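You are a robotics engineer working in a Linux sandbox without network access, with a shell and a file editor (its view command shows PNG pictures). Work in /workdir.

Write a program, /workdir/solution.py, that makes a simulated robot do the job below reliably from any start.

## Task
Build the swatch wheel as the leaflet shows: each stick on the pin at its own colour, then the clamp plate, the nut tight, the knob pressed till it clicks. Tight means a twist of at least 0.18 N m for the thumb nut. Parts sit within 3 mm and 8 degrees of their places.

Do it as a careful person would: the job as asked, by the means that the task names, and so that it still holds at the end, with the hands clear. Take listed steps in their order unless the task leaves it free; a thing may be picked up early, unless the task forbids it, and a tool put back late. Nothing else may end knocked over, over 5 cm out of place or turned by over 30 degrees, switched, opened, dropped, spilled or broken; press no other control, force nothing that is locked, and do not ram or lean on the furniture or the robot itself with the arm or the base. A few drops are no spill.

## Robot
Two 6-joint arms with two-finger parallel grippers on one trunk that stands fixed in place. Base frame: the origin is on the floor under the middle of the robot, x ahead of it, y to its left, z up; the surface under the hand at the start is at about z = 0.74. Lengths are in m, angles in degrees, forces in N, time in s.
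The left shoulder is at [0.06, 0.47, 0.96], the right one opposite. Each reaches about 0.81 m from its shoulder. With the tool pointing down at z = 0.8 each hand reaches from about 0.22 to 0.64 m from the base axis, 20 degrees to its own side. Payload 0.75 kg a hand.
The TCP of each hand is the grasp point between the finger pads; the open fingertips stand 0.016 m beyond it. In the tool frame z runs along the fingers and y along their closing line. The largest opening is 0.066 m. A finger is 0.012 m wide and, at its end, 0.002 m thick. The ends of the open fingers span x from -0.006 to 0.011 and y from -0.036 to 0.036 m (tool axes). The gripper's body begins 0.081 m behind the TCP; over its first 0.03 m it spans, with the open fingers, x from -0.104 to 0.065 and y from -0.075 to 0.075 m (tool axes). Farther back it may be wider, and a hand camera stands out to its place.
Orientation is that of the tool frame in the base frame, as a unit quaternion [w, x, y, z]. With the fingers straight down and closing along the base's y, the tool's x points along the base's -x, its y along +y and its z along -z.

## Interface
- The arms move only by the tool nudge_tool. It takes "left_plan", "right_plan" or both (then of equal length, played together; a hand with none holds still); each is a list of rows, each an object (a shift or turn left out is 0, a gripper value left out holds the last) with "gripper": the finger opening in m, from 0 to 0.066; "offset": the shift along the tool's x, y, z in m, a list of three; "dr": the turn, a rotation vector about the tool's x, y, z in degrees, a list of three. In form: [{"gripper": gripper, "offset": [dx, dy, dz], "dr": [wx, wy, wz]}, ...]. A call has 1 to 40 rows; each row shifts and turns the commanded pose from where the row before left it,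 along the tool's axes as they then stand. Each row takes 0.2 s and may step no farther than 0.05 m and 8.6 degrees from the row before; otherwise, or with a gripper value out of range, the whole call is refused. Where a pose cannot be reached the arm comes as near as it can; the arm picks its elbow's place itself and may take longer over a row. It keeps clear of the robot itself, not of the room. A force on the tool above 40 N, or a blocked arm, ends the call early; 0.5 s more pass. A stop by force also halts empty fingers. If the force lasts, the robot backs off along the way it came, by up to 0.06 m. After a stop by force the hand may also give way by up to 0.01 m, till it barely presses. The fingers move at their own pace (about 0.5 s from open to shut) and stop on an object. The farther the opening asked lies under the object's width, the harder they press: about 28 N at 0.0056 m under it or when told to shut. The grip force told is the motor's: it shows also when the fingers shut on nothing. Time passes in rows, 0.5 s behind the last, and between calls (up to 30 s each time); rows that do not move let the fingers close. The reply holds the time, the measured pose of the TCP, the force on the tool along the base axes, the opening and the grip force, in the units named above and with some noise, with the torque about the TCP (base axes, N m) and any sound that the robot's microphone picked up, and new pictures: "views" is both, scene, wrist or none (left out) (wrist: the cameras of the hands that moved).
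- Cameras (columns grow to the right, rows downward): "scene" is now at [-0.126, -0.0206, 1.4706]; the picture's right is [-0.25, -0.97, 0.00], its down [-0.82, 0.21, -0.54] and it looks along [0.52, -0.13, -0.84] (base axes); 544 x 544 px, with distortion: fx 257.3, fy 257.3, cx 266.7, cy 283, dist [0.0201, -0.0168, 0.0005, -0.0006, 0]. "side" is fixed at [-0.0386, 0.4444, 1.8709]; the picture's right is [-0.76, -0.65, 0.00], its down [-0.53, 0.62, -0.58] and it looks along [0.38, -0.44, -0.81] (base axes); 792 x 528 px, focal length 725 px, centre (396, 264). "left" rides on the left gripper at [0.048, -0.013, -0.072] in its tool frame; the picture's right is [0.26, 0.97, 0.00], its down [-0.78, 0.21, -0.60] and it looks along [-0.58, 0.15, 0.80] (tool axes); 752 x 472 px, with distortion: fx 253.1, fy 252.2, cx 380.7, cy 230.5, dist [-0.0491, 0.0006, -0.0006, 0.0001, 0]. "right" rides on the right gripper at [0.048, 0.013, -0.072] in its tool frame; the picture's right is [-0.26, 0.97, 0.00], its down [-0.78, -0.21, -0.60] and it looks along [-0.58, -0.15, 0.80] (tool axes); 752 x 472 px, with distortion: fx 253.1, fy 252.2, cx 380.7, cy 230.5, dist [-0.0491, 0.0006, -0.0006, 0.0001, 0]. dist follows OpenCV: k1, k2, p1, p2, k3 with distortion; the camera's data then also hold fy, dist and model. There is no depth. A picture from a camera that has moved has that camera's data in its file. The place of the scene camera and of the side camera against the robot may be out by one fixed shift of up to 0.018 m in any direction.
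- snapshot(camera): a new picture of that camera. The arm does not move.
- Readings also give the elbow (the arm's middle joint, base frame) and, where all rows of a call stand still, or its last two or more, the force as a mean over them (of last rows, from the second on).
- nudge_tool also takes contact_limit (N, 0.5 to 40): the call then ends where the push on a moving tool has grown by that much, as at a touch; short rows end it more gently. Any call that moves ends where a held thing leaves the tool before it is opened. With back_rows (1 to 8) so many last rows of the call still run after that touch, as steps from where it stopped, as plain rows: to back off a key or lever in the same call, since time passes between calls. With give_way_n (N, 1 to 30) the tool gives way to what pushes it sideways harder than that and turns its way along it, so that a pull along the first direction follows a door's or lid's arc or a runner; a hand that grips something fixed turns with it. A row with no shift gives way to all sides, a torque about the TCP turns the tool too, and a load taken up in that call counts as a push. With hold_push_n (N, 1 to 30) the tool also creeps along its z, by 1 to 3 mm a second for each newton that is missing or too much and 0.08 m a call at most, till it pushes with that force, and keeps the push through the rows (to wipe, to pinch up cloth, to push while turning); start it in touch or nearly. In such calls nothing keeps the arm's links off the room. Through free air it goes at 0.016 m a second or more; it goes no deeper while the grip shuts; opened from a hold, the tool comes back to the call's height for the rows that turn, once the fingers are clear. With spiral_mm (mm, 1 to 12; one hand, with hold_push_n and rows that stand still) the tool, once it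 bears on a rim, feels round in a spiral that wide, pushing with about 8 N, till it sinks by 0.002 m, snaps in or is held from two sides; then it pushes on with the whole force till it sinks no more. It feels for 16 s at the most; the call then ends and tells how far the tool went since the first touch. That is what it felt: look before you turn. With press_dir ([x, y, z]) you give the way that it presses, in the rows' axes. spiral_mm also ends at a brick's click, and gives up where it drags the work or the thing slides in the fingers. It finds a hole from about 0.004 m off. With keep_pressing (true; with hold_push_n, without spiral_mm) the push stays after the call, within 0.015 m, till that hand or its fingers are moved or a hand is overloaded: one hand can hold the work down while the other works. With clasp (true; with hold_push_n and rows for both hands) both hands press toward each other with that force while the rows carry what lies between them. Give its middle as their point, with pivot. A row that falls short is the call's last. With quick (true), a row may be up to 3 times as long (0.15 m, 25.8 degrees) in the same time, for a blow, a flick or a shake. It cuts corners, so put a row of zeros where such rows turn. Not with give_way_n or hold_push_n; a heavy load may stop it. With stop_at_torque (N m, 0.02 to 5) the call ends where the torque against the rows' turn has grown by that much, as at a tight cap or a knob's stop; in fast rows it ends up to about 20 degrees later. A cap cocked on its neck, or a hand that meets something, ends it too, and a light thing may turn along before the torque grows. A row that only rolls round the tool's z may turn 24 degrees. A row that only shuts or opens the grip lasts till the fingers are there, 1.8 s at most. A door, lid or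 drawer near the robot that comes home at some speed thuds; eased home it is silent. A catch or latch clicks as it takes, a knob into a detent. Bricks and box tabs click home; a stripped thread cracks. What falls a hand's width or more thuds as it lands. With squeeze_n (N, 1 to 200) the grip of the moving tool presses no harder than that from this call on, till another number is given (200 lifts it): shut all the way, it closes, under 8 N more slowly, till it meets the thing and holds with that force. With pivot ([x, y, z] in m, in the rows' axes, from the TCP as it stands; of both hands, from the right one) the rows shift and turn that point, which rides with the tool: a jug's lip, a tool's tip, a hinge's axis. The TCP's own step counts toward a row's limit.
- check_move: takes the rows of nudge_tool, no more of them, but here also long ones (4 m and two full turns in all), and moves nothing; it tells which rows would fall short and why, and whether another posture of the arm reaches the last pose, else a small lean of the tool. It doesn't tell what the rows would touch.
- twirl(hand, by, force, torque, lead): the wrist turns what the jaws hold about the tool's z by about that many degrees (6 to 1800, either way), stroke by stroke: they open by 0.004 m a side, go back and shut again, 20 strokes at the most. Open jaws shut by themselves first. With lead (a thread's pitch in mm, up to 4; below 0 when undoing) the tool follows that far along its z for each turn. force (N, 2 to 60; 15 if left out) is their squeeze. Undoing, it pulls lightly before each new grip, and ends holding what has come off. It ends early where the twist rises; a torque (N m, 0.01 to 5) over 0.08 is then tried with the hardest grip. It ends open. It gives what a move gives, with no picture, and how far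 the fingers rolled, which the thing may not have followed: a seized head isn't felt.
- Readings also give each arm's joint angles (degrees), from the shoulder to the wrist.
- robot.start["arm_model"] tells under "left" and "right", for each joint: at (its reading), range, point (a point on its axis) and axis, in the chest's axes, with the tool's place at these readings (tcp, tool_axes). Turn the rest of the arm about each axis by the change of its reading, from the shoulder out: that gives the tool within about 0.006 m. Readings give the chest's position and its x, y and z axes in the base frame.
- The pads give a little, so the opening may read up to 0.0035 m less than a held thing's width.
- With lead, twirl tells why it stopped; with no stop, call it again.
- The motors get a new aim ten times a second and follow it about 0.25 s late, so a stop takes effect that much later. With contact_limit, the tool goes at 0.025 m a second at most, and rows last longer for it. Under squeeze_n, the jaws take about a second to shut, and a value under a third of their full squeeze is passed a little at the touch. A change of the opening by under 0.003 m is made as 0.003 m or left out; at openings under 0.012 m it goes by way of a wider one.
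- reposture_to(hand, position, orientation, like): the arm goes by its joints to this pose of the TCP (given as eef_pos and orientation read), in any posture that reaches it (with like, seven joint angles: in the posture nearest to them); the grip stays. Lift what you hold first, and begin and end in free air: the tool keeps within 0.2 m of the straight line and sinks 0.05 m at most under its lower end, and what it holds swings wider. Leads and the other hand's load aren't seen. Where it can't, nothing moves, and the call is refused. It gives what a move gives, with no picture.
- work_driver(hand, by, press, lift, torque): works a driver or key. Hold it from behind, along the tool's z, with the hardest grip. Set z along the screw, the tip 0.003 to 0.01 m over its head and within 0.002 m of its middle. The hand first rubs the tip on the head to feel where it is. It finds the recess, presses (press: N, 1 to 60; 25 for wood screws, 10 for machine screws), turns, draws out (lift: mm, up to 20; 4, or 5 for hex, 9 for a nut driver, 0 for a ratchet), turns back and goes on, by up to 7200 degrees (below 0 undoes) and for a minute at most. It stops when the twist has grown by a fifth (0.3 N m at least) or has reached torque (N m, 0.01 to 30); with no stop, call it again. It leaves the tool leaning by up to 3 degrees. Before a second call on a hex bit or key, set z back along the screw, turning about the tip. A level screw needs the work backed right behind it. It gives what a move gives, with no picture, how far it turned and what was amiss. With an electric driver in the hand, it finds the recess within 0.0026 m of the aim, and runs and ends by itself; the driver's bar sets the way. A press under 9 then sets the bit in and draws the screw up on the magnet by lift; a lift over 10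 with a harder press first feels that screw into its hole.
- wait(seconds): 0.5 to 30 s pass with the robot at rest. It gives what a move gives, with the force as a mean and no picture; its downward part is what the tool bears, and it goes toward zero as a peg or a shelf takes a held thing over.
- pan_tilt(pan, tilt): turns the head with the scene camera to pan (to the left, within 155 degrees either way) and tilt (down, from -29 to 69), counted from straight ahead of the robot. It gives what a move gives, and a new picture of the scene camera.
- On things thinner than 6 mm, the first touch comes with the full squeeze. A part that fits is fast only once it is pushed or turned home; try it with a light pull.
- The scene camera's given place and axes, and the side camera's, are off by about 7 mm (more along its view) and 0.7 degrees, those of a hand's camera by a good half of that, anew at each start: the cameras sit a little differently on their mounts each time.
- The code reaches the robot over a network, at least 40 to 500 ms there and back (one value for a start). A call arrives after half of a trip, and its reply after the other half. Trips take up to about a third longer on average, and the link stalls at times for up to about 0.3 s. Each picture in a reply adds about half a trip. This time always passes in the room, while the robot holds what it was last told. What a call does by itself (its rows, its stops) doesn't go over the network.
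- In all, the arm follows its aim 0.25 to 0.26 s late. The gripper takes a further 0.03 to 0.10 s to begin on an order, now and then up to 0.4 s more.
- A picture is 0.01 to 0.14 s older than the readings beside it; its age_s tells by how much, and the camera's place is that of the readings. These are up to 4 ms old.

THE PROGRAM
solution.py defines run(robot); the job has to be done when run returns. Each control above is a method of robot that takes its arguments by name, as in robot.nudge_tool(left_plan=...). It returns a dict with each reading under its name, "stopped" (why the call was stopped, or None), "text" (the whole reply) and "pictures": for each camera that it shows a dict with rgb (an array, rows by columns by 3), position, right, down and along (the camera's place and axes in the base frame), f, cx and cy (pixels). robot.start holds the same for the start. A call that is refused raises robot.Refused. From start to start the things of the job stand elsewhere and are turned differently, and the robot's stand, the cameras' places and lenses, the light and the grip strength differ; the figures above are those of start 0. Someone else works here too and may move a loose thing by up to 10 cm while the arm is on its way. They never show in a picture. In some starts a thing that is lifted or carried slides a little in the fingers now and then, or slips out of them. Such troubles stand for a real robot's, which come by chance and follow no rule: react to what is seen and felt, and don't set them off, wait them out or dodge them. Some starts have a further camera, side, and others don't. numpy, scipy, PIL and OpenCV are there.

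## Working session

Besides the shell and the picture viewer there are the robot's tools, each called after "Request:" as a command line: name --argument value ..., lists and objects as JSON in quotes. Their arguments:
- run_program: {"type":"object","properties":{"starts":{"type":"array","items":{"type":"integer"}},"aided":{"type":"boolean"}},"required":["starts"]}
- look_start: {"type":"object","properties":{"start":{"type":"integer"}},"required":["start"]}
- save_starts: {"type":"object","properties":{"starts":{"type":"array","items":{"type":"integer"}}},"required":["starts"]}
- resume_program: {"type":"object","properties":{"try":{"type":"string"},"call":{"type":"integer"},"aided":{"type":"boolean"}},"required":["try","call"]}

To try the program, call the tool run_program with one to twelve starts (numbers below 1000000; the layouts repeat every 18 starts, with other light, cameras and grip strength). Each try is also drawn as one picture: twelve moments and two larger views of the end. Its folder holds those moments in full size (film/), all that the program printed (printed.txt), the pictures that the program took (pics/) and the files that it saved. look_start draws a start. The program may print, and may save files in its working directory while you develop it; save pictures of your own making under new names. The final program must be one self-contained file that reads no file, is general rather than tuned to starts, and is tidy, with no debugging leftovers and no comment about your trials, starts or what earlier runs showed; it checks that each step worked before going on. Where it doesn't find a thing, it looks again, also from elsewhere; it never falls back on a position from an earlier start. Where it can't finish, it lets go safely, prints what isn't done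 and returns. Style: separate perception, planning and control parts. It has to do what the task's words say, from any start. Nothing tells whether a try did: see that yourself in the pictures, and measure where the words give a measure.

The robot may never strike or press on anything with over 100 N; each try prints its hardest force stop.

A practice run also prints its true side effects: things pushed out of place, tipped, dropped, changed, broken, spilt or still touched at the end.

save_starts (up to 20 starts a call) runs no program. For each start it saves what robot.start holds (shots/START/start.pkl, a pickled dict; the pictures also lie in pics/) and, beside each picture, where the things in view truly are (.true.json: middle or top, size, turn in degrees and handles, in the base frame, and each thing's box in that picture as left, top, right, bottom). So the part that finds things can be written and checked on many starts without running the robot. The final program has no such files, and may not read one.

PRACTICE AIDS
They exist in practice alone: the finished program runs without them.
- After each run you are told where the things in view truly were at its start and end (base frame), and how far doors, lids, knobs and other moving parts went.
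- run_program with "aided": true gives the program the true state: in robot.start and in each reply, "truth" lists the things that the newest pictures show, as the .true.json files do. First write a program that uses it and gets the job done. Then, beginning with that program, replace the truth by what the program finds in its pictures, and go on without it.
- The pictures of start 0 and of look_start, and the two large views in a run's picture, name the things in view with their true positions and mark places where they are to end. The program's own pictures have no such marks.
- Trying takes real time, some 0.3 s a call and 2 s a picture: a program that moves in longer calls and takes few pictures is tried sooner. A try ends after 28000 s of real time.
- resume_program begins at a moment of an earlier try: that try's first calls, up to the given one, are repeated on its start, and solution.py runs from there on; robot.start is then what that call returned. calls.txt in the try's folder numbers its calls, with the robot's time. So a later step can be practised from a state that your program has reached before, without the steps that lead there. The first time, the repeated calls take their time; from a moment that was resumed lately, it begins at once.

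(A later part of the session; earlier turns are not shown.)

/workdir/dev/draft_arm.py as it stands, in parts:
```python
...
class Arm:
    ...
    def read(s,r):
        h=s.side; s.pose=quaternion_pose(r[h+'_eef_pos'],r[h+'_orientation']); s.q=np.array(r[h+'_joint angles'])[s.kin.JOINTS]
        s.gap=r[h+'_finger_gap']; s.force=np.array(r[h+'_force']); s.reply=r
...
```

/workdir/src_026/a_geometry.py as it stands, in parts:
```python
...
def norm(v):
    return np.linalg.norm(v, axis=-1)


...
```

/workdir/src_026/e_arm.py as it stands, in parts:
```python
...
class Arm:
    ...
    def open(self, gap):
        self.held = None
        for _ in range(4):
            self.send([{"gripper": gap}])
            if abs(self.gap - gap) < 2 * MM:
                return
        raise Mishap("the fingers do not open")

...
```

```bash
cd /workdir && grep -n "NUT_HOLD =" src_02*/d_kinematics.py; cat > dev/n2.py <<'E'
import pickle,numpy as np,glob,re,sys
for run in sum((sorted(glob.glob('runs/'+a+'*')) for a in sys.argv[1:]),[]):
    txt=open(run+'/printed.txt').read().split('\n'); out=[]
    for i in [k for k,l in enumerate(txt) if 'draw_nut_tight' in l]:
        j=i+1; rows=[]
        while txt[j].startswith('  [') and 'picture' not in txt[j]:
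            m=re.search(r'\] \w \S+ \[(.*?)\].* g (\S+) (\d+) tw (\S+)',txt[j]); j+=1
            if int(m[3])>10: rows.append([float(x) for x in m[1].split()]+[float(m[2]),int(m[3]),float(m[4])])
        r=np.array(rows); out.append('z %.0f..%.0f d%.0f g %.1f..%.1f sq %.0f tw %.2f n%d'%(r[0,2],r[-1,2],np.linalg.norm(r[-1,:2]-r[0,:2]),r[0,3],r[-1,3],r[0,4],np.sort(r[:,5])[-3:].mean(),len(r)))
    if out: print(run[5:],' | '.join(out))
E
python3 dev/n2.py 021 023 026
```

```text
src_020/d_kinematics.py:89:NUT_HOLD = shift(z=0.016) @ turn(x=180)     # the nut in the tool frame, while it is turned
src_021/d_kinematics.py:90:NUT_HOLD = shift(z=0.016) @ turn(x=180)     # the nut in the tool frame, while it is turned
src_023/d_kinematics.py:91:NUT_HOLD = shift(z=0.016) @ turn(x=180)     # the nut in the tool frame, while it is turned
src_026/d_kinematics.py:97:NUT_HOLD = shift(z=0.011) @ turn(x=180)     # the nut in the tool frame, while it is turned
021_start0 z 821..821 d0 g 25.9..26.0 sq 28 tw 0.29 n9
021_start1 z 819..819 d3 g 25.7..25.8 sq 33 tw 0.30 n10
021_start11 z 825..825 d1 g 25.9..26.3 sq 23 tw 0.33 n8
021_start12 z 820..820 d2 g 26.8..26.8 sq 31 tw 0.31 n7
021_start13 z 821..821 d1 g 26.9..26.9 sq 26 tw 0.31 n5
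021_start14 z 819..819 d2 g 26.9..27.0 sq 32 tw 0.31 n10
021_start15 z 821..823 d1 g 27.7..25.9 sq 32 tw 0.32 n15
021_start3 z 822..823 d2 g 25.8..26.0 sq 34 tw 0.29 n7
021_start4 z 821..822 d2 g 25.8..25.9 sq 32 tw 0.33 n10
021_start6 z 820..820 d1 g 25.7..26.1 sq 24 tw 0.30 n7
021_start9 z 822..822 d1 g 27.4..27.6 sq 30 tw 0.31 n8
023_start19 z 824..824 d1 g 26.4..26.2 sq 33 tw 0.30 n5
023_start20 z 821..821 d1 g 25.8..25.8 sq 33 tw 0.31 n9
023_start25 z 820..820 d1 g 25.8..25.8 sq 34 tw 0.31 n9
023_start26 z 822..822 d1 g 25.7..26.0 sq 30 tw 0.33 n10
023_start33 z 822..821 d2 g 25.8..25.8 sq 33 tw 0.29 n14
023_start34 z 822..822 d0 g 25.8..26.0 sq 31 tw 0.32 n5
023_start35 z 821..821 d0 g 25.8..25.9 sq 33 tw 0.30 n6
023_start36 z 822..822 d2 g 26.0..26.4 sq 23 tw 0.32 n10
023_start39 z 821..827 d4 g 25.9..0.0 sq 33 tw 0.32 n25 | z 827..827 d2 g 25.9..26.3 sq 33 tw 0.40 n4
023_start40 z 821..821 d2 g 25.9..26.0 sq 27 tw 0.34 n9
026_start23 z 819..818 d3 g 25.9..25.9 sq 34 tw 0.40 n9
026_start28 z 814..812 d5 g 23.8..23.2 sq 33 tw 0.20 n8 | z 822..820 d11 g 25.8..16.8 sq 33 tw 0.20 n9
026_start35 z 816..815 d5 g 24.8..23.9 sq 33 tw 0.36 n13
026_start39 z 817..814 d8 g 25.9..24.5 sq 33 tw 0.34 n17
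026_start42 z 816..813 d11 g 25.5..23.5 sq 32 tw 0.32 n36 | z 818..816 d1 g 25.9..24.8 sq 32 tw 0.33 n7
026_start45 z 814..811 d5 g 23.9..23.2 sq 28 tw 0.13 n10 | z 818..818 d2 g 25.8..25.8 sq 28 tw 0.34 n8
026_start48 z 818..815 d3 g 25.8..23.9 sq 33 tw 0.34 n11
026_start49 z 819..818 d2 g 25.8..25.9 sq 31 tw 0.33 n15
026_start50 z 822..822 d1 g 25.9..25.9 sq 33 tw 0.34 n9
026_start57 z 820..819 d8 g 25.7..23.1 sq 33 tw 0.32 n11 | z 822..822 d0 g 25.1..25.1 sq 33 tw 0.11 n4
026_start58 z 818..817 d3 g 25.9..26.2 sq 27 tw 0.33 n15
```

```bash
cd /workdir && sed -n '/def draw_nut_tight/,/def tighten_nut/p' src_023/g_job.py; n=$(grep -n "# draw_nut_tight" runs/023_start39/printed.txt | head -1 | cut -d: -f1); sed -n "$((n-6)),$((n+27))p" runs/023_start39/printed.txt | sed -E 's/ +/ /g' | cut -c1-150; python3 dev/n1.py 023
```

```text
    def draw_nut_tight(self, arm, friction):
        """Turns on by small steps till the twist is well over the one asked for; bears down to keep the wheel still."""
        for bearing, margin in ((5 * MM, 1.4), (7 * MM, 1.35), (9 * MM, 1.3), (11 * MM, 1.2)):
            arm.nudge(-UP * bearing)
            twists, tight = [], False
            while not tight and len(twists) < 16 and arm.q[5] < STROKE / 2 + 15:
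                arm.roll(5)
                twists.append(arm.twist - friction)
                tight = sum(twists[-3:]) / 3 > margin * TIGHT or min(([0] + twists)[-2:]) > 1.7 * TIGHT
                if twists[-1] < max(twists) - 0.17:
                    break
            arm.nudge(UP * bearing)
            if tight:
                return
            friction = self.grip_nut(arm)
        raise Mishap("the nut does not get tight")

    def tighten_nut(self):
 [546 789] r 1 [311.9 -0.1 820.9] e [ 0.1 -1.2 -0.2 -0.2 -0.1 0.4] q [ 59 44 67 7 70 150] F [-0.2, -1.5, 0.9] g 38.5 0 tw 0.08
 [547 793] r 14 [312.2 -0.6 820.9] e [ 0. -1.1 -0.3 0.1 -0.1 -0.4] q [ 59 44 67 7 70 -149] F [0.1, 0.2, 0.2] g 38.5 0 tw -0.08
 [548 794] r 1 [312.3 -0.4 820.8] e [ 0.1 -1.1 -0.3 -0. 0. -0.2] q [ 59 44 67 7 70 -149] F [5.2, 7.7, 7.3] g 27.4 32 tw -0.03
 [549 796] r 14 [312.6 -0.7 820.7] e [0. 0. 0. 0. 0. 0.] q [ 59 44 67 7 70 -42] F [3.4, 7.0, 2.4] g 25.9 33 tw -0.22 stopped in row 6 (right hand): th
 [550 797] r 1 [312.6 -0.8 820.8] e [ 0.1 -1.1 -0.3 0.1 -0.1 0.2] q [ 59 44 67 7 70 -43] F [-2.7, -5.4, -4.9] g 25.9 34 tw -0.16
 [551 798] r 2 [312.5 -0.8 820.8] e [ 0.1 -1.1 -0.3 0.1 -0.1 2.3] q [ 59 44 67 7 70 -41] F [4.4, 5.2, -4.0] g 25.9 33 tw 0.25
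# draw_nut_tight right
 [552 799] r 3 [312.5 -0.6 820.8] e [ 0.1 -0.8 0.1 0.1 -0.8 2. ] q [ 59 44 67 7 70 -40] F [3.0, 1.9, -1.0] g 25.9 33 tw 0.08
 [553 800] r 2 [312.5 -0.4 820.7] e [ 0. -0.7 -0.1 0.1 -0.6 2.3] q [ 59 44 67 7 70 -36] F [2.9, 2.4, -1.1] g 25.9 33 tw 0.23
 [554 801] r 2 [312.6 -0.3 820.7] e [ 0. -0.7 -0.2 0.2 -0.4 2.5] q [ 59 44 68 7 70 -31] F [3.6, 3.7, 0.2] g 25.9 34 tw 0.26
 [555 802] r 2 [312.6 -0. 820.7] e [ 0. -0.8 0. 0.2 -0.6 2.4] q [ 59 44 67 7 70 -26] F [1.0, 1.4, 0.2] g 25.9 33 tw 0.22
 [556 803] r 2 [312.9 0.6 820.5] e [ 0. -0.8 -0. 0.2 -0.3 2.3] q [ 59 44 67 7 70 -21] F [1.2, 1.2, -1.0] g 25.9 33 tw 0.30
 [557 804] r 2 [312.8 1.3 820.6] e [-0. -0.7 -0. 0.1 -0.1 2.4] q [ 59 44 67 7 69 -16] F [3.3, 4.9, -0.1] g 25.9 33 tw 0.25
 [558 805] r 2 [312.7 1.5 820.6] e [-0.1 -0.8 0. 0.2 -0.2 2. ] q [ 59 44 67 7 69 -10] F [-1.0, -0.7, -4.4] g 25.9 33 tw 0.17
 [559 806] r 2 [312.5 1.6 820.5] e [-0.1 -0.8 -0. 0.2 -0.1 2.2] q [59 44 67 7 69 -6] F [1.0, 2.3, -2.6] g 25.9 34 tw 0.27
 [560 807] r 2 [312.5 1.8 820.3] e [-0.1 -0.7 -0.2 0.1 0.1 2.8] q [59 44 68 7 69 -1] F [1.2, 2.2, -2.4] g 25.9 33 tw 0.32
 [561 808] r 2 [312.5 1.9 820.3] e [-0.1 -0.8 -0.1 0.1 0. 2.8] q [59 44 67 7 69 4] F [2.8, 5.3, -0.9] g 25.9 33 tw 0.35
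 [562 809] r 2 [312.1 1.7 820.4] e [-0.1 -0.8 0.1 0.1 -0.2 2.1] q [59 44 67 7 69 9] F [-6.1, -10.6, -6.1] g 25.9 33 tw 0.17
 [563 810] r 3 [311.7 0.5 820.6] e [-0. -1.1 -0.4 -0. 0.3 1.5] q [59 44 68 7 70 10] F [-4.2, -9.5, -8.8] g 25.9 33 tw 0.06
 [564 811] r 1 [311.9 0.8 820.9] e [-0. -1.1 -0.3 -0. 0.2 1.2] q [59 44 67 7 70 10] F [0.0, -1.3, -3.2] g 37.8 0 tw -0.00
 [565 813] r 8 [312.2 2. 821.8] e [-0. -1.2 -0. -0.1 0.2 0.8] q [ 59 44 67 7 70 -150] F [7.6, 13.2, -1.8] g 37.8 0 tw -0.04
 [566 814] r 1 [312.9 1. 821.8] e [-0. -1.2 0. 0.2 -0. 0.7] q [ 59 44 67 7 70 -150] F [-0.7, -2.1, -4.7] g 27.7 33 tw -0.10
 [567 816] r 3 [313. 1.1 821.7] e [-0.1 -0.6 0.4 0.4 -0.8 0.6] q [ 59 44 67 7 70 -149] F [3.5, 4.4, 3.0] g 27.7 33 tw -0.04
 [568 816] r 2 [314. 1.2 821.6] e [ 0. -0.6 0.3 0.3 -0.6 1.6] q [ 59 44 67 7 69 -145] F [6.0, 6.5, 4.8] g 27.4 33 tw -0.02
 [569 817] r 2 [315.4 1.1 821.8] e [ 0.2 -0.5 0.2 0.2 -0.4 1.5] q [ 59 44 67 7 69 -140] F [5.3, 7.7, 3.3] g 26.6 33 tw -0.01
 [570 818] r 2 [316.3 0.9 821.5] e [ 0.3 -0.6 0.3 0.3 -0.3 1.9] q [ 59 44 67 7 69 -136] F [6.3, 3.7, 0.3] g 25.9 33 tw 0.14
 [571 819] r 2 [316.7 0.7 821.5] e [ 0.3 -0.6 0.3 0.4 -0.3 2.3] q [ 59 44 67 7 69 -131] F [6.6, 5.0, 0.3] g 25.9 33 tw 0.18
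 [572 820] r 2 [316.8 0.6 821.4] e [ 0.3 -0.5 0. 0.4 -0. 2.4] q [ 59 44 68 7 69 -126] F [5.9, 6.3, 1.7] g 25.9 33 tw 0.20
 [573 822] r 2 [317.3 0.4 821.2] e [ 0.3 -0.6 0.2 0.5 -0.1 2.3] q [ 59 44 67 6 69 -121] F [8.1, 8.4, 3.7] g 25.6 33 tw 0.24
 [574 822] r 2 [318.2 -0.1 821.5] e [ 0.4 -0.5 0.1 0.6 -0.1 2.4] q [ 59 44 67 6 69 -116] F [3.6, -1.0, -0.3] g 25.2 33 tw 0.23
 [575 824] r 2 [320.9 -0.3 820.9] e [0. 0. 0. 0. 0. 0.] q [ 59 44 67 6 69 -110] F [5.3, 7.7, 0.9] g 0.0 26 tw -0.02 stopped in row 2 (right hand): the
 [576 825] r 1 [320.4 -0.8 821.1] e [ 0.6 -0.5 -0. 0.7 0.2 -0. ] q [ 59 44 68 6 69 -108] F [2.2, -2.2, -3.1] g 0.0 26 tw 0.03
 [577 826] r 3 [319.1 -1.6 822.4] e [ 0.6 -1. -0.2 0.4 0.4 0. ] q [ 59 44 67 7 69 -108] F [3.2, -0.7, -6.7] g 0.0 25 tw 0.01
 [578 827] r 1 [313.3 -0.4 822.6] e [ 0. -1. -0.1 0.4 -0.2 -0.1] q [ 59 44 67 6 70 -108] F [-0.9, -3.1, -4.3] g 38.2 0 tw 0.03
023_start19 -0.05(0)0/0 0.05(-4)0/0 0.22(-7)1/3 |0.12(-3)1/3 0.27(-2)3/5 0.28(4)8/5 0.34(-2)13/5 0.21(-3)14/5
023_start20 -0.19(1)0/0 -0.13(-0)-1/0 0.16(-3)1/0 |0.09(1)2/0 0.24(1)6/0 0.22(2)9/1 0.22(-1)14/1 0.24(1)18/1 0.29(2)22/1 0.30(-0)26/2 0.34(-1)28/4 0.08(-8)29/5
023_start25 -0.14(1)0/0 -0.14(-4)0/0 0.17(-6)2/0 |0.11(-1)3/0 0.19(3)6/0 0.19(0)11/0 0.21(-1)16/0 0.29(-1)21/0 0.27(-2)25/0 0.29(-1)28/1 0.36(-0)33/1 0.17(-4)33/1
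023_start26 -0.14(0)0/0 -0.14(-2)-1/0 0.15(-3)2/0 |0.11(-1)2/0 0.16(2)6/0 0.13(5)10/0 0.21(1)15/0 0.22(1)20/0 0.23(-2)24/0 0.32(-1)29/0 0.32(-1)30/3 0.35(-4)33/5 0.09(-8)33/6
023_start33 -0.17(1)0/0 -0.09(-6)-1/0 0.17(-4)2/0 |0.06(6)2/0 0.23(4)6/0 0.23(4)10/0 0.25(4)15/0 0.22(-6)19/1 0.24(-5)20/4 0.20(-4)22/7 0.26(-3)23/10 0.26(-3)26/12 0.25(-1)28/15 0.27(-2)29/18 0.32(0)34/18 0.29(-4)35/22 0.10(-6)35/23
023_start34 -0.28(2)0/0 0.15(0)-1/0 0.27(-1)1/0 |0.12(2)1/0 0.28(0)5/0 0.35(-0)9/0 0.32(-0)13/1 0.21(-3)13/1
023_start35 -0.15(2)0/0 0.08(-0)-3/0 0.22(-0)0/0 |0.16(3)1/0 0.25(0)4/0 0.28(0)8/0 0.23(0)12/0 0.37(-1)15/1 0.25(0)16/1
023_start36 -0.17(2)0/0 -0.05(-1)0/0 0.20(-3)2/0 |0.08(6)3/0 0.24(3)6/0 0.26(1)10/0 0.24(-0)15/0 0.33(-2)19/0 0.20(-6)23/1 0.31(-2)23/5 0.28(-0)25/8 0.31(-2)27/11 0.19(-4)27/11
023_start39 -0.22(2)0/0 -0.16(-5)0/0 0.25(-4)2/0 |0.08(-1)2/0 0.23(-1)6/0 0.26(0)10/0 0.22(0)14/1 0.30(-1)17/2 0.25(-0)19/5 0.17(-4)21/8 0.27(-3)21/12 0.32(-2)23/15 0.35(-1)27/16 0.17(-6)28/20 0.06(-9)27/22 -0.00(-3)27/22 -0.04(-2)27/22 -0.10(-5)28/21 -0.04(3)28/21 -0.02(5)28/21 -0.01(3)28/21 0.14(0)28/21
023_start40 -0.18(2)0/0 -0.04(-4)-1/0 0.22(-5)2/0 |0.13(-0)2/0 0.21(-0)5/1 0.23(-0)9/1 0.32(1)14/1 0.26(2)18/1 0.30(1)21/2 0.33(-1)26/2 0.37(1)27/5 0.18(-4)28/5
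```

```bash
cd /workdir; wc -l src/*; cat src/a_geometry.py src/b_parts.py src/c1_view.py
```

```text
  100 src/a_geometry.py
   51 src/b_parts.py
  238 src/c1_view.py
  120 src/c2_wheel.py
  111 src/c3_stick.py
  199 src/c4_round.py
  291 src/d_kinematics.py
  302 src/e_arm.py
  293 src/f_bench.py
  333 src/g_job.py
 2038 total
import copy
from contextlib import suppress
from itertools import product
from typing import NamedTuple

import cv2
import numpy as np
from scipy.spatial.transform import Rotation

MM = 0.001
UP = np.array([0.0, 0.0, 1.0])


# ======================================================================================
# Geometry: poses are 4 x 4 matrices, lengths in metres, angles in degrees
# ======================================================================================

def pose(rotation=np.eye(3), position=(0, 0, 0)):
    t = np.eye(4)
    t[:3, :3], t[:3, 3] = rotation, position
    return t


def shift(x=0.0, y=0.0, z=0.0):
    return pose(position=(x, y, z))


def rot(vector):
    return Rotation.from_rotvec(vector, degrees=True).as_matrix()


def turn(x=0.0, y=0.0, z=0.0):
    return pose(rot([x, y, z]))


def rotvec(rotation):
    return Rotation.from_matrix(rotation[:3, :3]).as_rotvec(degrees=True)


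def inverse(t):
    return pose(t[:3, :3].T, -t[:3, :3].T @ t[:3, 3])


def apply(t, points):
    return np.asarray(points, float) @ t[:3, :3].T + t[:3, 3]


def norm(v):
    return np.linalg.norm(v, axis=-1)


def unit(v):
    return v / np.maximum(norm(v), 1e-12)[..., None]


def wrap(angle):
    return (angle + 180.0) % 360.0 - 180.0


def heading(v):
    return float(np.degrees(np.arctan2(v[1], v[0])))


def polar(radius, angle, z=0.0):
    radius, angle, z = np.broadcast_arrays(radius, np.radians(angle), z)
    return np.stack([radius * np.cos(angle), radius * np.sin(angle), z], -1).astype(float)


def flat(position, yaw=0.0):
    """The pose of a level thing."""
    return pose(rot([0, 0, yaw]), position)


def righting(normal):
    """The smallest rotation that brings a direction upright."""
    axis = np.cross(normal, UP)
    return rot(unit(axis) * np.degrees(np.arctan2(norm(axis), normal[2])))


def tilt_of(t):
    return float(np.degrees(np.arccos(np.clip(t[2, 2], -1, 1))))


def difference(a, b):
    """Shift and rotation vector, in the base axes, that lead from pose b to pose a."""
    return a[:3, 3] - b[:3, 3], rotvec(a[:3, :3] @ b[:3, :3].T)


def displaced(t, move, rotation=(0, 0, 0)):
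    return pose(rot(rotation) @ t[:3, :3], t[:3, 3] + move)


def raised(t, height):
    return displaced(t, UP * height)


def quaternion_pose(position, q):
    return pose(Rotation.from_quat([q[1], q[2], q[3], q[0]]).as_matrix(), position)




# ======================================================================================
# The parts and the hand, each in its own frame
# ======================================================================================

TABLE = 0.74
BOARD = TABLE + 6 * MM
RAILS = TABLE + 16 * MM

# The wheel's origin is the middle of the hub's top; x points at the red sector, and the
# other colours follow clockwise. The leaflet puts the sticks on in this order, five a step.
COLOURS = {
    "red": (190, 20, 30), "orange": (235, 110, 25), "yellow": (235, 205, 40), "green": (40, 150, 60),
    "teal": (20, 150, 145), "blue": (25, 65, 185), "purple": (95, 30, 135), "pink": (235, 105, 165),
    "brown": (95, 50, 35), "black": (30, 30, 30),
}
HUB_HEIGHT = TABLE + 43 * MM
HUB_RADIUS, RIM_INNER, RIM_OUTER = 38.8 * MM, 70.1 * MM, 81.5 * MM
SECTOR_FLOOR, SECTOR_INNER, SECTOR_OUTER, SECTOR_HALF = -8.1 * MM, 41.4 * MM, 68 * MM, 15.0
PIN_CIRCLE, PIN_HEIGHT = 32 * MM, 7.5 * MM
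POST_RADIUS, POST_HEIGHT = 3 * MM, 46 * MM

# A stick's origin is the middle of its hole on the underside; x points at the nail.
STICK_WIDTH, STICK_THICKNESS, STICK_HOLE = 11.3 * MM, 3 * MM, 2.75 * MM
STICK_END, NAIL_START, NAIL_TIP, NAIL_WIDTH = -8.5 * MM, 49.9 * MM, 82.5 * MM, 18 * MM

# The round parts have their origins in the middle of their undersides.
PLATE_RADIUS, PLATE_THICKNESS, BOSS_RADIUS, PLATE_HEIGHT = 40 * MM, 7.5 * MM, 11 * MM, 19.5 * MM
NUT_RADIUS, NUT_HEIGHT, BORE = 14 * MM, 12 * MM, 3 * MM
KNOB_RADIUS, KNOB_GIRDLE, KNOB_HEIGHT = 12 * MM, 16 * MM, 24 * MM
KNOB_RINGS = np.array([(7.9, 0), (7.9, 9.6), (12, 12.8), (12, 18.3), (6.1, 24)]) * MM     # radius and height

# The heights of their undersides over the hub; the nut's thread takes at NUT_START.
PLATE_SEAT = 4 * MM
NUT_START, NUT_SEAT = 30 * MM, PLATE_SEAT + PLATE_HEIGHT
KNOB_SEAT = 38 * MM
TIGHT = 0.18            # N m

# A finger, from the inner face of the one on the tool's +y side: the tip's corners on the camera's
# side and on the far side, and the directions of the two edges that rise from them.
TIP_NEAR, TIP_FAR = np.array([8.8, 0, 16]) * MM, np.array([-0.9, 0, 16]) * MM
TIP_THICKNESS = np.array([0, 2.39, 0]) * MM
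EDGE_NEAR, EDGE_FAR = np.array([5.81, 13.49, -30]) * MM, np.array([-11.1, 3.12, -30]) * MM
WIDE_OPEN = 0.066
GRIP = shift(4 * MM, 0, 9 * MM)     # about where the pads bear on a part


def seat(colour):
    """Where the stick of a colour belongs on the wheel."""
    return turn(z=-36.0 * list(COLOURS).index(colour)) @ shift(PIN_CIRCLE)


# ======================================================================================
# Perception: pictures, and the fitting of known outlines to them
# ======================================================================================

def camera_pose(picture):
    axes = np.array([picture["right"], picture["down"], picture["along"]]).T
    return pose(Rotation.from_matrix(axes).as_matrix(), picture["position"])


def hue_and_light(rgb):
    """A colour space in which shade counts for little."""
    root = np.sqrt(np.maximum(rgb, 0) / 255 + 0.02, dtype=np.float32)
    light = root.mean(-1, keepdims=True)
    return np.concatenate([2 * (root - light), 0.5 * light], -1)


class View:
    """A picture, the place it was taken from, and the outlines of what is known to block the sight."""

    def __init__(self, picture, place, gain=1.0):
        self.rgb = (picture["rgb"] * gain).astype(np.float32)
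        self.white, self.hues = self.rgb.min(2), hue_and_light(self.rgb)
        self.place, self.eye = place, place[:3, 3]
        self.focal = np.array([picture["f"], picture.get("fy", picture["f"])])
        self.centre = np.array([picture["cx"], picture["cy"]])
        self.distortion = picture.get("dist", (0, 0, 0, 0, 0))
        self.screens = []

    def _slopes(self, points):
        local = (points - self.eye) @ self.place[:3, :3]
        return np.clip(local[..., :2] / np.maximum(local[..., 2:], 1e-3), -30, 30)

    def _pixels(self, slopes):
        x, y = slopes[..., 0], slopes[..., 1]
        k1, k2, p1, p2, k3 = self.distortion
        r = np.minimum(x * x + y * y, 6.0)
        scale = 1 + r * (k1 + r * (k2 + r * k3))
        bent = [x * scale + 2 * p1 * x * y + p2 * (r + 2 * x * x), y * scale + 2 * p2 * x * y + p1 * (r + 2 * y * y)]
        return np.stack(bent, -1) * self.focal + self.centre

    def project(self, points):
        return self._pixels(self._slopes(points))

    def placed(self, place):
        view = copy.copy(self)
        view.place, view.eye = place, place[:3, 3]
        return view

    def behind(self, *solids):
        """The same view, less what these convex solids (sets of points) hide."""
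        view = copy.copy(self)
        view.screens = list(self.screens)
        for solid in solids:
            corners = cv2.convexHull(self._slopes(solid).astype(np.float32))[:, 0].astype(float)
            normals = unit(np.roll(corners, -1, 0) - corners) @ [[0, -1], [1, 0]]
            view.screens.append((normals, (normals * corners).sum(1)))
        return view

    def sees(self, points, margin=2.0):
        slopes = self._slopes(points)
        pixels = self._pixels(slopes)
        seen = ((pixels > margin) & (pixels < np.array(self.white.shape[::-1]) - 1 - margin)).all(-1)
        for normals, offsets in self.screens:
            seen &= (slopes @ normals.T - offsets).max(-1) > margin / self.focal[0]
        return seen

    @staticmethod
    def sample(image, pixels):
        grid = pixels.reshape(-1, pixels.shape[-2], 2).astype(np.float32)
        values = cv2.remap(image, grid[..., 0], grid[..., 1], cv2.INTER_LINEAR, borderMode=cv2.BORDER_REPLICATE)
        return values.reshape(pixels.shape[:-1] + image.shape[2:])

    def colours(self, points):
        return self.sample(self.rgb, self.project(points))

    def plan(self, centre, span, step):
        """The level plane through a point as seen from above: its points, their colours, and which are seen."""
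        offsets = np.arange(-span, span + step / 2, step)
        points = centre + np.stack(np.broadcast_arrays(offsets[:, None], offsets, 0.0), -1)
        return points, self.colours(points), self.sees(points)

    def lay_out(self, t, edges):
        """The pixels of the edges of a thing at a pose, and the directions along and across them."""
        points, tangents, rises = edges
        pixels = self.project(apply(t, points))
        along, rise = (self.project(apply(t, points + 1e-4 * way)) - pixels for way in (tangents, rises))
        across = unit(along) @ [[0, 1], [-1, 0]]
        return pixels, unit(along), across * np.where((across * rise).sum(1) < 0, -1, 1)[:, None]

    def find_edges(self, channel, t, edges, reach):
        """Looks across each edge for the channel's steepest rise, or steepest change if it has several layers."""
        pixels, along, across = self.lay_out(t, edges)
        steps = np.arange(-reach - 1, reach + 1.01, 0.25)
        lines = pixels[:, None] + steps[:, None] * across[:, None]
        profiles = np.mean([self.sample(channel, lines + k * along[:, None]) for k in (-1, 0, 1)], 0)
        slopes, steps = profiles[:, 8:] - profiles[:, :-8], steps[4:-4]
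        slopes = cv2.blur(norm(slopes) if slopes.ndim == 3 else slopes, (3, 1))
        peaks = (slopes[:, 1:-1] >= slopes[:, :-2]) & (slopes[:, 1:-1] > slopes[:, 2:])
        best = 1 + (slopes[:, 1:-1] * peaks * np.exp(-0.5 * (steps[1:-1] / reach) ** 2)).argmax(1)
        rows = np.arange(len(pixels))
        before, top, after = (slopes[rows, best + k] for k in (-1, 0, 1))
        offsets = steps[best] + 0.25 * np.clip(0.5 * (before - after) / (before - 2 * top + after - 1e-9), -1, 1)
        return pixels + offsets[:, None] * across, across, peaks[rows, best - 1] * top


def level_edges(points, rises):
    """Edges that run level: their points, their directions, and the directions in which the channel rises."""
    rises = np.broadcast_to(rises, points.shape)
    return np.stack([points, np.cross(rises, UP), rises])


def straight_edge(start, end, rise, count):
    points = np.linspace(start, end, count)
    return np.stack(np.broadcast_arrays(points, unit(points[-1] - points[0]), np.array(rise, float)))


def round_edge(radius, z, outward, angles=np.arange(0, 360, 10)):
    return level_edges(polar(radius, angles, z), polar(outward, angles))


def joined(edges):
    return np.concatenate(edges, axis=1)


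def silhouette(solids, eye, spacing):
    """The outer edges of convex solids that overlap, seen from a point; the channel rises inward."""
    frame, cones, edges = righting(eye), [], []
    for solid in solids:
        local = (solid - eye) @ frame.T
        corners = solid[cv2.convexHull((local[:, :2] / -local[:, 2:]).astype(np.float32), returnPoints=False)[:, 0]]
        following = np.roll(corners, -1, 0)
        inward = np.cross(following - eye, corners - eye)
        counts = (norm(inward) / norm(eye) / spacing).astype(int)
        cones.append(unit(inward))
        edges += [straight_edge(a, b, rise, count + 2)[:, 1:-1]
                  for a, b, rise, count in zip(corners, following, cones[-1], counts)]
    edges = joined(edges)
    covers = sum(((edges[0] - eye) @ cone.T).min(1) > -0.4 * MM for cone in cones)
    return edges[:, covers == 1]


class Fit(NamedTuple):
    pose: np.ndarray
    support: float          # the share of the visible outline that was found
    count: int              # how many points of it were found
    merit: float            # strong edges on the outline count for it, and their lack against it


def merit_of(strength, contrast):
    return np.minimum(strength / (8 * contrast), 1) - 0.4


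def fit_outline(view, channel, contrast, outline, guess, doubt, reaches=(8, 5, 3, 2, 2), prior=None):
    """Moves a thing till its outline lies on the picture's edges.

    outline gives the edges seen from a point in the thing's frame; doubt is how far the
    thing may be from the prior pose, as shifts and turns about its own axes.
    """
    prior, t = guess if prior is None else prior, guess
    nudges = [pose(rot(np.degrees(d[3:])), d[:3]) for d in 1e-5 * np.eye(6)]
    scale = np.r_[doubt[:3], np.radians(doubt[3:])]
    for reach in reaches:
        edges = outline(apply(inverse(t), view.eye))
        edges = edges[:, view.sees(apply(t, edges[0]), reach + 1)]
        if edges.shape[1] < 6:
            return Fit(t, 0.0, 0, 0.0)
        pixels, across, strength = view.find_edges(channel, t, edges, reach)
        trust = (strength > contrast) * np.minimum(strength / (4 * contrast), 1)

        def misses(at):
            return ((view.project(apply(at, edges[0])) - pixels) * across).sum(1)

        for _ in range(4):
            miss = misses(t)
            jacobian = np.stack([(misses(t @ nudge) - miss) / 1e-5 for nudge in nudges], 1) * scale
            weights = trust / (1 + (4 * miss / reach) ** 2) ** 1.5 / (0.35 * reach) ** 2
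            away = inverse(prior) @ t
            away = np.r_[away[:3, 3], np.radians(rotvec(away))] / scale
            normal = jacobian.T @ (jacobian * weights[:, None]) + np.eye(6)
            step = -np.linalg.solve(normal, jacobian.T @ (weights * miss) + away) * scale
            t = t @ pose(rot(np.degrees(step[3:])), step[:3])
    close = (trust > 0) & (np.abs(misses(t)) < 0.9)
    merit = merit_of(strength, contrast / np.exp(-misses(t) ** 2 / 2).clip(1e-6)).sum()
    return Fit(t, float(close.mean()), int(close.sum()), float(merit))


def peaks_of(score, count, radius):
    """Row and column of the highest separate peaks."""
    size = 2 * radius + 1
    rows, columns = np.nonzero((score == cv2.dilate(score, np.ones((size, size)))) & (score > 0))
    order = np.argsort(-score[rows, columns])[:count]
    return list(zip(rows[order], columns[order]))


# ---- The hand's own fingers ----------------------------------------------------------

def finger_solids(gap):
    """The fingers and their bulky roots as convex solids in the tool frame."""
    near = TIP_NEAR + TIP_THICKNESS
    blade = np.array([TIP_NEAR, near, TIP_FAR, near + 2 * EDGE_NEAR, TIP_FAR + 2.4 * EDGE_FAR,
                      TIP_NEAR + 2.1 * EDGE_NEAR * [1, 0.23, 1]])
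    root = np.array([(x, y, z) for x in (-60, 19) for y in (16, 70) for z in (-30, -58)]) * MM
    return [(solid + [0, gap / 2, 0]) * [1, side, 1] for side in (-1, 1) for solid in (blade, root)]


def finger_outline(gap):
    near, edges = TIP_NEAR + TIP_THICKNESS, []
    for start, end, outward, count in ((TIP_NEAR, TIP_FAR, (0, -0.3, 1), 6),
                                       (TIP_FAR, TIP_FAR + EDGE_FAR, (-1, -0.3, 0.5), 12),
                                       (near, near + EDGE_NEAR, (1, 0.3, 0.5), 12)):
        edge = straight_edge(start + 0.1 * (end - start), start + 0.85 * (end - start), outward, count)
        edge[0, :, 1] += gap / 2
        edges += [edge, edge * [1, -1, 1]]
    return joined(edges)


def true_mount(picture, mount, gap):
    """Where the camera really sits in the tool frame, from the look of the fingers; None if they are unclear."""
    view = View(picture, mount)
    light, edges = view.rgb.max(2), finger_outline(gap)
    grid = np.arange(-12, 12.1, 1.5) * MM
    shifts = np.stack(np.meshgrid(grid, grid, grid), -1).reshape(-1, 1, 3)
    inside, outside = (view.sample(np.log(light + 30), view.project(edges[0] + side * MM * edges[2] + shifts))
                       for side in (-1, 1))
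    guess = shift(*shifts[np.minimum(outside - inside, 0.6).mean(1).argmax(), 0])
    fit = fit_outline(view, light, 12, lambda eye: edges, guess, [0.01] * 3 + [0.7] * 3, (5, 4, 3, 2, 2))
    return inverse(fit.pose) @ mount if fit.support > 0.75 else None


def white_balance(picture, place):
    """Gains that make the bare table a standard grey."""
    view = View(picture, place)
    _, colours, seen = view.plan(np.array([0.36, place[1, 3] / 2, TABLE]), 0.12, 0.004)
    colours = colours[seen]
    light = colours.mean(1)
    return np.array([128, 132, 134]) / np.median(colours[light > 0.6 * np.percentile(light, 80)], 0)
```

```bash
cd /workdir; cat src/c2_wheel.py src/c3_stick.py
```

```text
# ---- The wheel -----------------------------------------------------------------------

def wheel_outline(eye):
    """The borders of the coloured sectors, and the hub and rim where they cut across them."""
    floor, tops = [], []
    for middle in np.arange(0, 360, 36):
        arc = middle + np.linspace(-12.5, 12.5, 8)
        for side in (-1, 1):
            angle = middle + side * SECTOR_HALF
            floor.append(level_edges(polar(np.linspace(44, 66, 10) * MM, angle, SECTOR_FLOOR),
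                                     polar(side, angle + 90)))
        floor += [round_edge(SECTOR_INNER, SECTOR_FLOOR, -1, arc), round_edge(SECTOR_OUTER, SECTOR_FLOOR, 1, arc)]
        tops += [round_edge(HUB_RADIUS, 0, -1, arc), round_edge(RIM_INNER, 0, 1, arc)]
    floor, tops = joined(floor), joined(tops)

    def sighted(points, z):
        return (points + (eye - points) * ((z - points[:, 2]) / (eye[2] - points[:, 2]))[:, None])[:, :2]

    over, under = norm(sighted(floor[0], 0)), sighted(tops[0], SECTOR_FLOOR)
    off_middle = np.abs((np.degrees(np.arctan2(under[:, 1], under[:, 0])) + 18) % 36 - 18)
    on_colour = (norm(under) > SECTOR_INNER + MM) & (norm(under) < SECTOR_OUTER - MM) & (off_middle < SECTOR_HALF - 1.5)
    return joined([floor[:, (over > HUB_RADIUS + MM) & (over < RIM_INNER - MM)], tops[:, on_colour]])


def wheel_guesses(view, near, span, yaws, count=3):
    """The likeliest poses of the wheel about a place, from its ring of colours."""
    step = 3 * MM
    cells = int(SECTOR_OUTER / step)
    points, colours, seen = view.plan(near + UP * SECTOR_FLOOR, span + cells * step, step)
    picture = hue_and_light(colours)
    picture = (picture - np.float32([0, 0, 0, 0.3])) * seen[..., None]
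    palette = hue_and_light(np.array(list(COLOURS.values())))
    palette -= palette.mean(0)
    x, y = np.mgrid[-cells:cells + 1, -cells:cells + 1] * step
    ring = (np.abs(np.hypot(x, y) - 54 * MM) < 12 * MM)[..., None]
    scores = []
    for yaw in yaws:
        sector = np.round((yaw - np.degrees(np.arctan2(y, x))) / 36).astype(int) % 10
        scores.append(cv2.matchTemplate(picture, palette[sector] * ring, cv2.TM_CCORR))
    scores = np.array(scores)
    return [flat(points[row + cells, column + cells] - UP * SECTOR_FLOOR, yaws[scores[:, row, column].argmax()])
            for row, column in peaks_of(scores.max(0), count, 3)]


def stick_solid(t):
    """A stick's shaft and nail as convex solids."""
    def box(x0, x1, width, height):
        return apply(t, [(x, y, z) for x in (x0, x1) for y in (-width / 2, width / 2) for z in (0, height)])
    return [box(STICK_END, NAIL_START, STICK_WIDTH, STICK_THICKNESS), box(NAIL_START, NAIL_TIP, NAIL_WIDTH, 6 * MM)]


def drum_solid(t, radius, bottom, top):
    return apply(t, np.vstack([polar(radius, np.arange(0, 360, 20), z) for z in (bottom, top)]))


def wheel_load(t, fitted):
    """What hides parts of the wheel, given the names of the things on it."""
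    solids = [stick_solid(t @ seat(name))[0] for name in fitted if name in COLOURS]
    if Plate.name in fitted:
        solids += Plate.solids(t @ shift(z=PLATE_SEAT)) + [drum_solid(t, NUT_RADIUS, PLATE_HEIGHT, POST_HEIGHT)]
    return solids


def fit_wheel(view, guess, fitted, tilt):
    t, doubt = guess, [0.01, 0.01, 0.015, tilt, tilt, 8]
    for reaches in ((8, 6, 4), (3, 2, 2)):
        fit = fit_outline(view.behind(*wheel_load(t, fitted)), view.white, 12, wheel_outline, t, doubt, reaches, guess)
        t = fit.pose
    return fit


def rough_wheel(view, guess, fitted):
    """A better guess for a wheel that is close to the camera, where a small error is many pixels."""
    scale = view.focal[0] / norm(guess[:3, 3] - view.eye)
    reaches = [max(int(scale * reach * MM), 6) for reach in (14, 11, 8, 5)]
    return fit_outline(view.behind(*wheel_load(guess, fitted)), view.white, 25, wheel_outline, guess,
                       [0.015, 0.015, 0.015, 2, 2, 3], reaches).pose


def find_wheel(view, expected, fitted, tilt, known):
    """The wheel at or about a pose, or None; tilt is how far from level it may seem to be."""
    def by_colours(span, swing):
        yaws = heading(expected[:3, 0]) + np.arange(-swing, swing + 1, 4)
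        for lift in (0, -8 * MM, 8 * MM):
            yield wheel_guesses(view, np.r_[expected[:2, 3], HUB_HEIGHT + lift], span, yaws)

    def guess_groups():
        if known:
            yield [expected]
            yield from by_colours(0.02, 12)
            yield [rough_wheel(view, expected, fitted)]
        yield from by_colours(0.13, 180)

    best, most = None, 0.55
    for index, guesses in enumerate(guess_groups()):
        for guess in guesses:
            fit = fit_wheel(view, guess, fitted, tilt)
            merit = fit.support - 15 * max(abs(fit.pose[2, 3] - HUB_HEIGHT) - 5 * MM, 0)
            if merit > most and tilt_of(fit.pose) < 12 and fit.count >= 40 and sectors_match(view, fit.pose, fitted):
                best, most = fit, merit + 0.02
            if most > 0.85:
                return best
        if index and most > 0.74:
            break
    return best


def sectors_match(view, t, fitted):
    """Whether the colours lie as the pose has them; the outline alone also fits a sector further on."""
    clear, palette = view.behind(*wheel_load(t, fitted)), hue_and_light(np.array(list(COLOURS.values())))
    patch = polar(np.linspace(50, 64, 5)[:, None] * MM, np.linspace(-12, 12, 9), SECTOR_FLOOR).reshape(-1, 3)
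    misses = np.zeros(10)
    for index in range(10):
        points = apply(t @ turn(z=-36 * index), patch)
        seen = clear.sees(points)
        if seen.sum() >= 5:
            misses += np.roll(norm(palette - np.median(hue_and_light(view.colours(points))[seen], 0)), -index)
    return misses.argmin() == 0


# ---- The sticks ----------------------------------------------------------------------

def shaft_outline(eye, count=24):
    """The white shaft's sides and end, the nail's root, and the hole's rim where its wall does not show."""
    top, half, across = STICK_THICKNESS, STICK_WIDTH / 2, np.linspace(-4, 4, 8)
    end = top / 2 if eye[0] < STICK_END else top
    root = np.stack(np.broadcast_arrays(NAIL_START + 0.05 * across ** 2 * MM, across * MM, top), 1)
    edges = [straight_edge((STICK_END, -4 * MM, end), (STICK_END, 4 * MM, end), (1, 0, 0), 8),
             level_edges(root, polar(-1, -6 * across)),
             round_edge(STICK_HOLE, top, 1, heading(eye) + np.linspace(-95, 95, 12))]
    for side in (-1, 1):
        z = top / 2 if side * eye[1] > half else top
        edges.append(straight_edge((STICK_END + MM, side * half, z), (NAIL_START - 2 * MM, side * half, z),
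                                   (0, -side, 0), count))
    return joined(edges)


def stick_outline(eye):
    """The shaft and the almond of the nail."""
    x, y = np.array([(58, 66, 72, 75, 77.5, 79.2, 80.4, 81.3), (8.7, 8.3, 6.8, 5.5, 4.1, 3.0, 1.8, 0.6)]) * MM
    almond = np.stack(np.broadcast_arrays(np.r_[x, x[::-1]], np.r_[y, -y[::-1]], STICK_THICKNESS), 1)
    return joined([shaft_outline(eye, 10), level_edges(almond, unit(np.cross(np.gradient(almond, axis=0), UP)))])


def nail_colour(view, t):
    """The name of the nail's colour, judged against the white of the shaft; None if it is hidden."""
    def median(x0, x1):
        points = apply(t, [(x, y, 4 * MM) for x in np.linspace(x0, x1, 8) for y in (-2.5 * MM, 0, 2.5 * MM)])
        seen = view.sees(points)
        return np.median(view.colours(points)[seen], 0) if seen.sum() >= 6 else None

    nail, shaft = median(NAIL_START + 5 * MM, NAIL_TIP - 9 * MM), median(20 * MM, NAIL_START - 4 * MM)
    if nail is None or shaft is None:
        return None
    misses = norm(hue_and_light(np.array(list(COLOURS.values()))) - hue_and_light(nail / shaft * 215))
    return list(COLOURS)[misses.argmin()] if misses.min() < 0.3 else None


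def stick_guesses(view, colour, near, span, count=6):
    """The likeliest poses about a place: a patch of the colour with a white strip leading away from it."""
    points, colours, seen = view.plan(near + UP * STICK_THICKNESS, span + 0.07, 1.5 * MM)
    likeness = np.exp(-(norm(hue_and_light(colours) - hue_and_light(np.array(COLOURS[colour]))) / 0.3) ** 2) * seen
    nail_middle, yaws, guesses = 65 * MM, np.arange(0, 360, 3), []
    strip = polar(np.linspace(20, 66, 12) * MM, yaws[:, None] + 180)
    for row, column in peaks_of(cv2.GaussianBlur(likeness, (0, 0), 3.0), 30, 4):
        for slide in polar(np.array([0, 3, 3, 3, 3]) * MM, np.array([0, 0, 90, 180, 270])):
            middle = points[row, column] + slide
            lines = [middle + strip + polar(aside * MM, yaws[:, None] + 90) for aside in (-9, -3, 3, 9)]
            left, left_in, right_in, right = (view.sample(view.white, view.project(line)) for line in lines)
            ridge = np.minimum(left_in, right_in) / (np.maximum(left, right) + 20)
            score = (np.clip(ridge - 0.9, 0, 0.4) * view.sees(lines[1])).mean(1)
            yaw = yaws[score.argmax()]
            place = middle - polar(nail_middle, yaw) - UP * STICK_THICKNESS
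            if norm(place - near) < span + 0.01:
                guesses.append((score.max() * likeness[row, column] ** 0.3, flat(place, yaw)))
    return [guess for score, guess in sorted(guesses, key=lambda pair: -pair[0])[:count] if score > 0.03]


class Stick:
    width, opening, contrast = STICK_WIDTH, 0.026, 0.02
    solids, outline = staticmethod(stick_solid), staticmethod(stick_outline)

    def __init__(self, colour):
        self.name = colour

    def __str__(self):
        return f"{self.name} stick"

    def find(self, view, near, span):
        """The stick with its hole within span of a place, or None."""
        best = None
        for guess in stick_guesses(view, self.name, near, span):
            fit = fit_outline(view, view.white, 12, shaft_outline, guess, [0.008, 0.005, 0.008, 1.5, 1.5, 6],
                              (8, 6, 4, 3, 2))
            whole = view.sees(apply(fit.pose, [(0, 0, 0), (NAIL_START + 0.01, 0, 0)])).all()
            good = whole and fit.count >= 25 and fit.support > (best.support if best else 0.6)
            if good and nail_colour(view, fit.pose) == self.name:
                best = fit
                if best.support > 0.85:
                    break
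        return best

    @staticmethod
    def channel(view):
        return view.hues * np.float32([1, 1, 1, 3])

    def refit(self, view, guess, doubt=(0.004, 0.001, 0.0012, 1, 1.5, 1.5)):
        """The stick near a pose that is fairly well known, against whatever background."""
        return fit_outline(view, self.channel(view), self.contrast, self.outline, guess, doubt, (6, 4, 3, 2, 2))


SURE = 5.0      # a lead in merit that settles which of two poses is the true one


def stick_at_seat(view, wheel, stick):
    """A stick's pose at its own pin, and the lead that lying down on it has over perching on its tip; or None."""
    def best_fit(t, play):
        doubt = (play, play, MM / 2, 1, 0.5, 3)
        return max((stick.refit(view, t @ turn(z=yaw), doubt) for yaw in (0, -3.5, 3.5)), key=lambda fit: fit.merit)

    place, rim = wheel @ seat(stick.name), shift(RIM_OUTER - PIN_CIRCLE)
    perch = place @ rim @ turn(y=np.degrees(np.arcsin(PIN_HEIGHT / rim[0, 3]))) @ inverse(rim)
    level, perched = best_fit(place, MM), best_fit(perch, 2 * MM)
    lead, fit = level.merit - perched.merit, max(level, perched, key=lambda fit: fit.merit)
    if fit.count < 28 or fit.merit < 12 or nail_colour(view, fit.pose) != stick.name:
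        return None
    move, rotation = difference(level.pose, place)
    near = norm(move[:2]) < 2 * MM and norm(rotation) < 6.5
    return (level if lead > SURE else perched).pose, lead if near else min(lead, 0.0)
```

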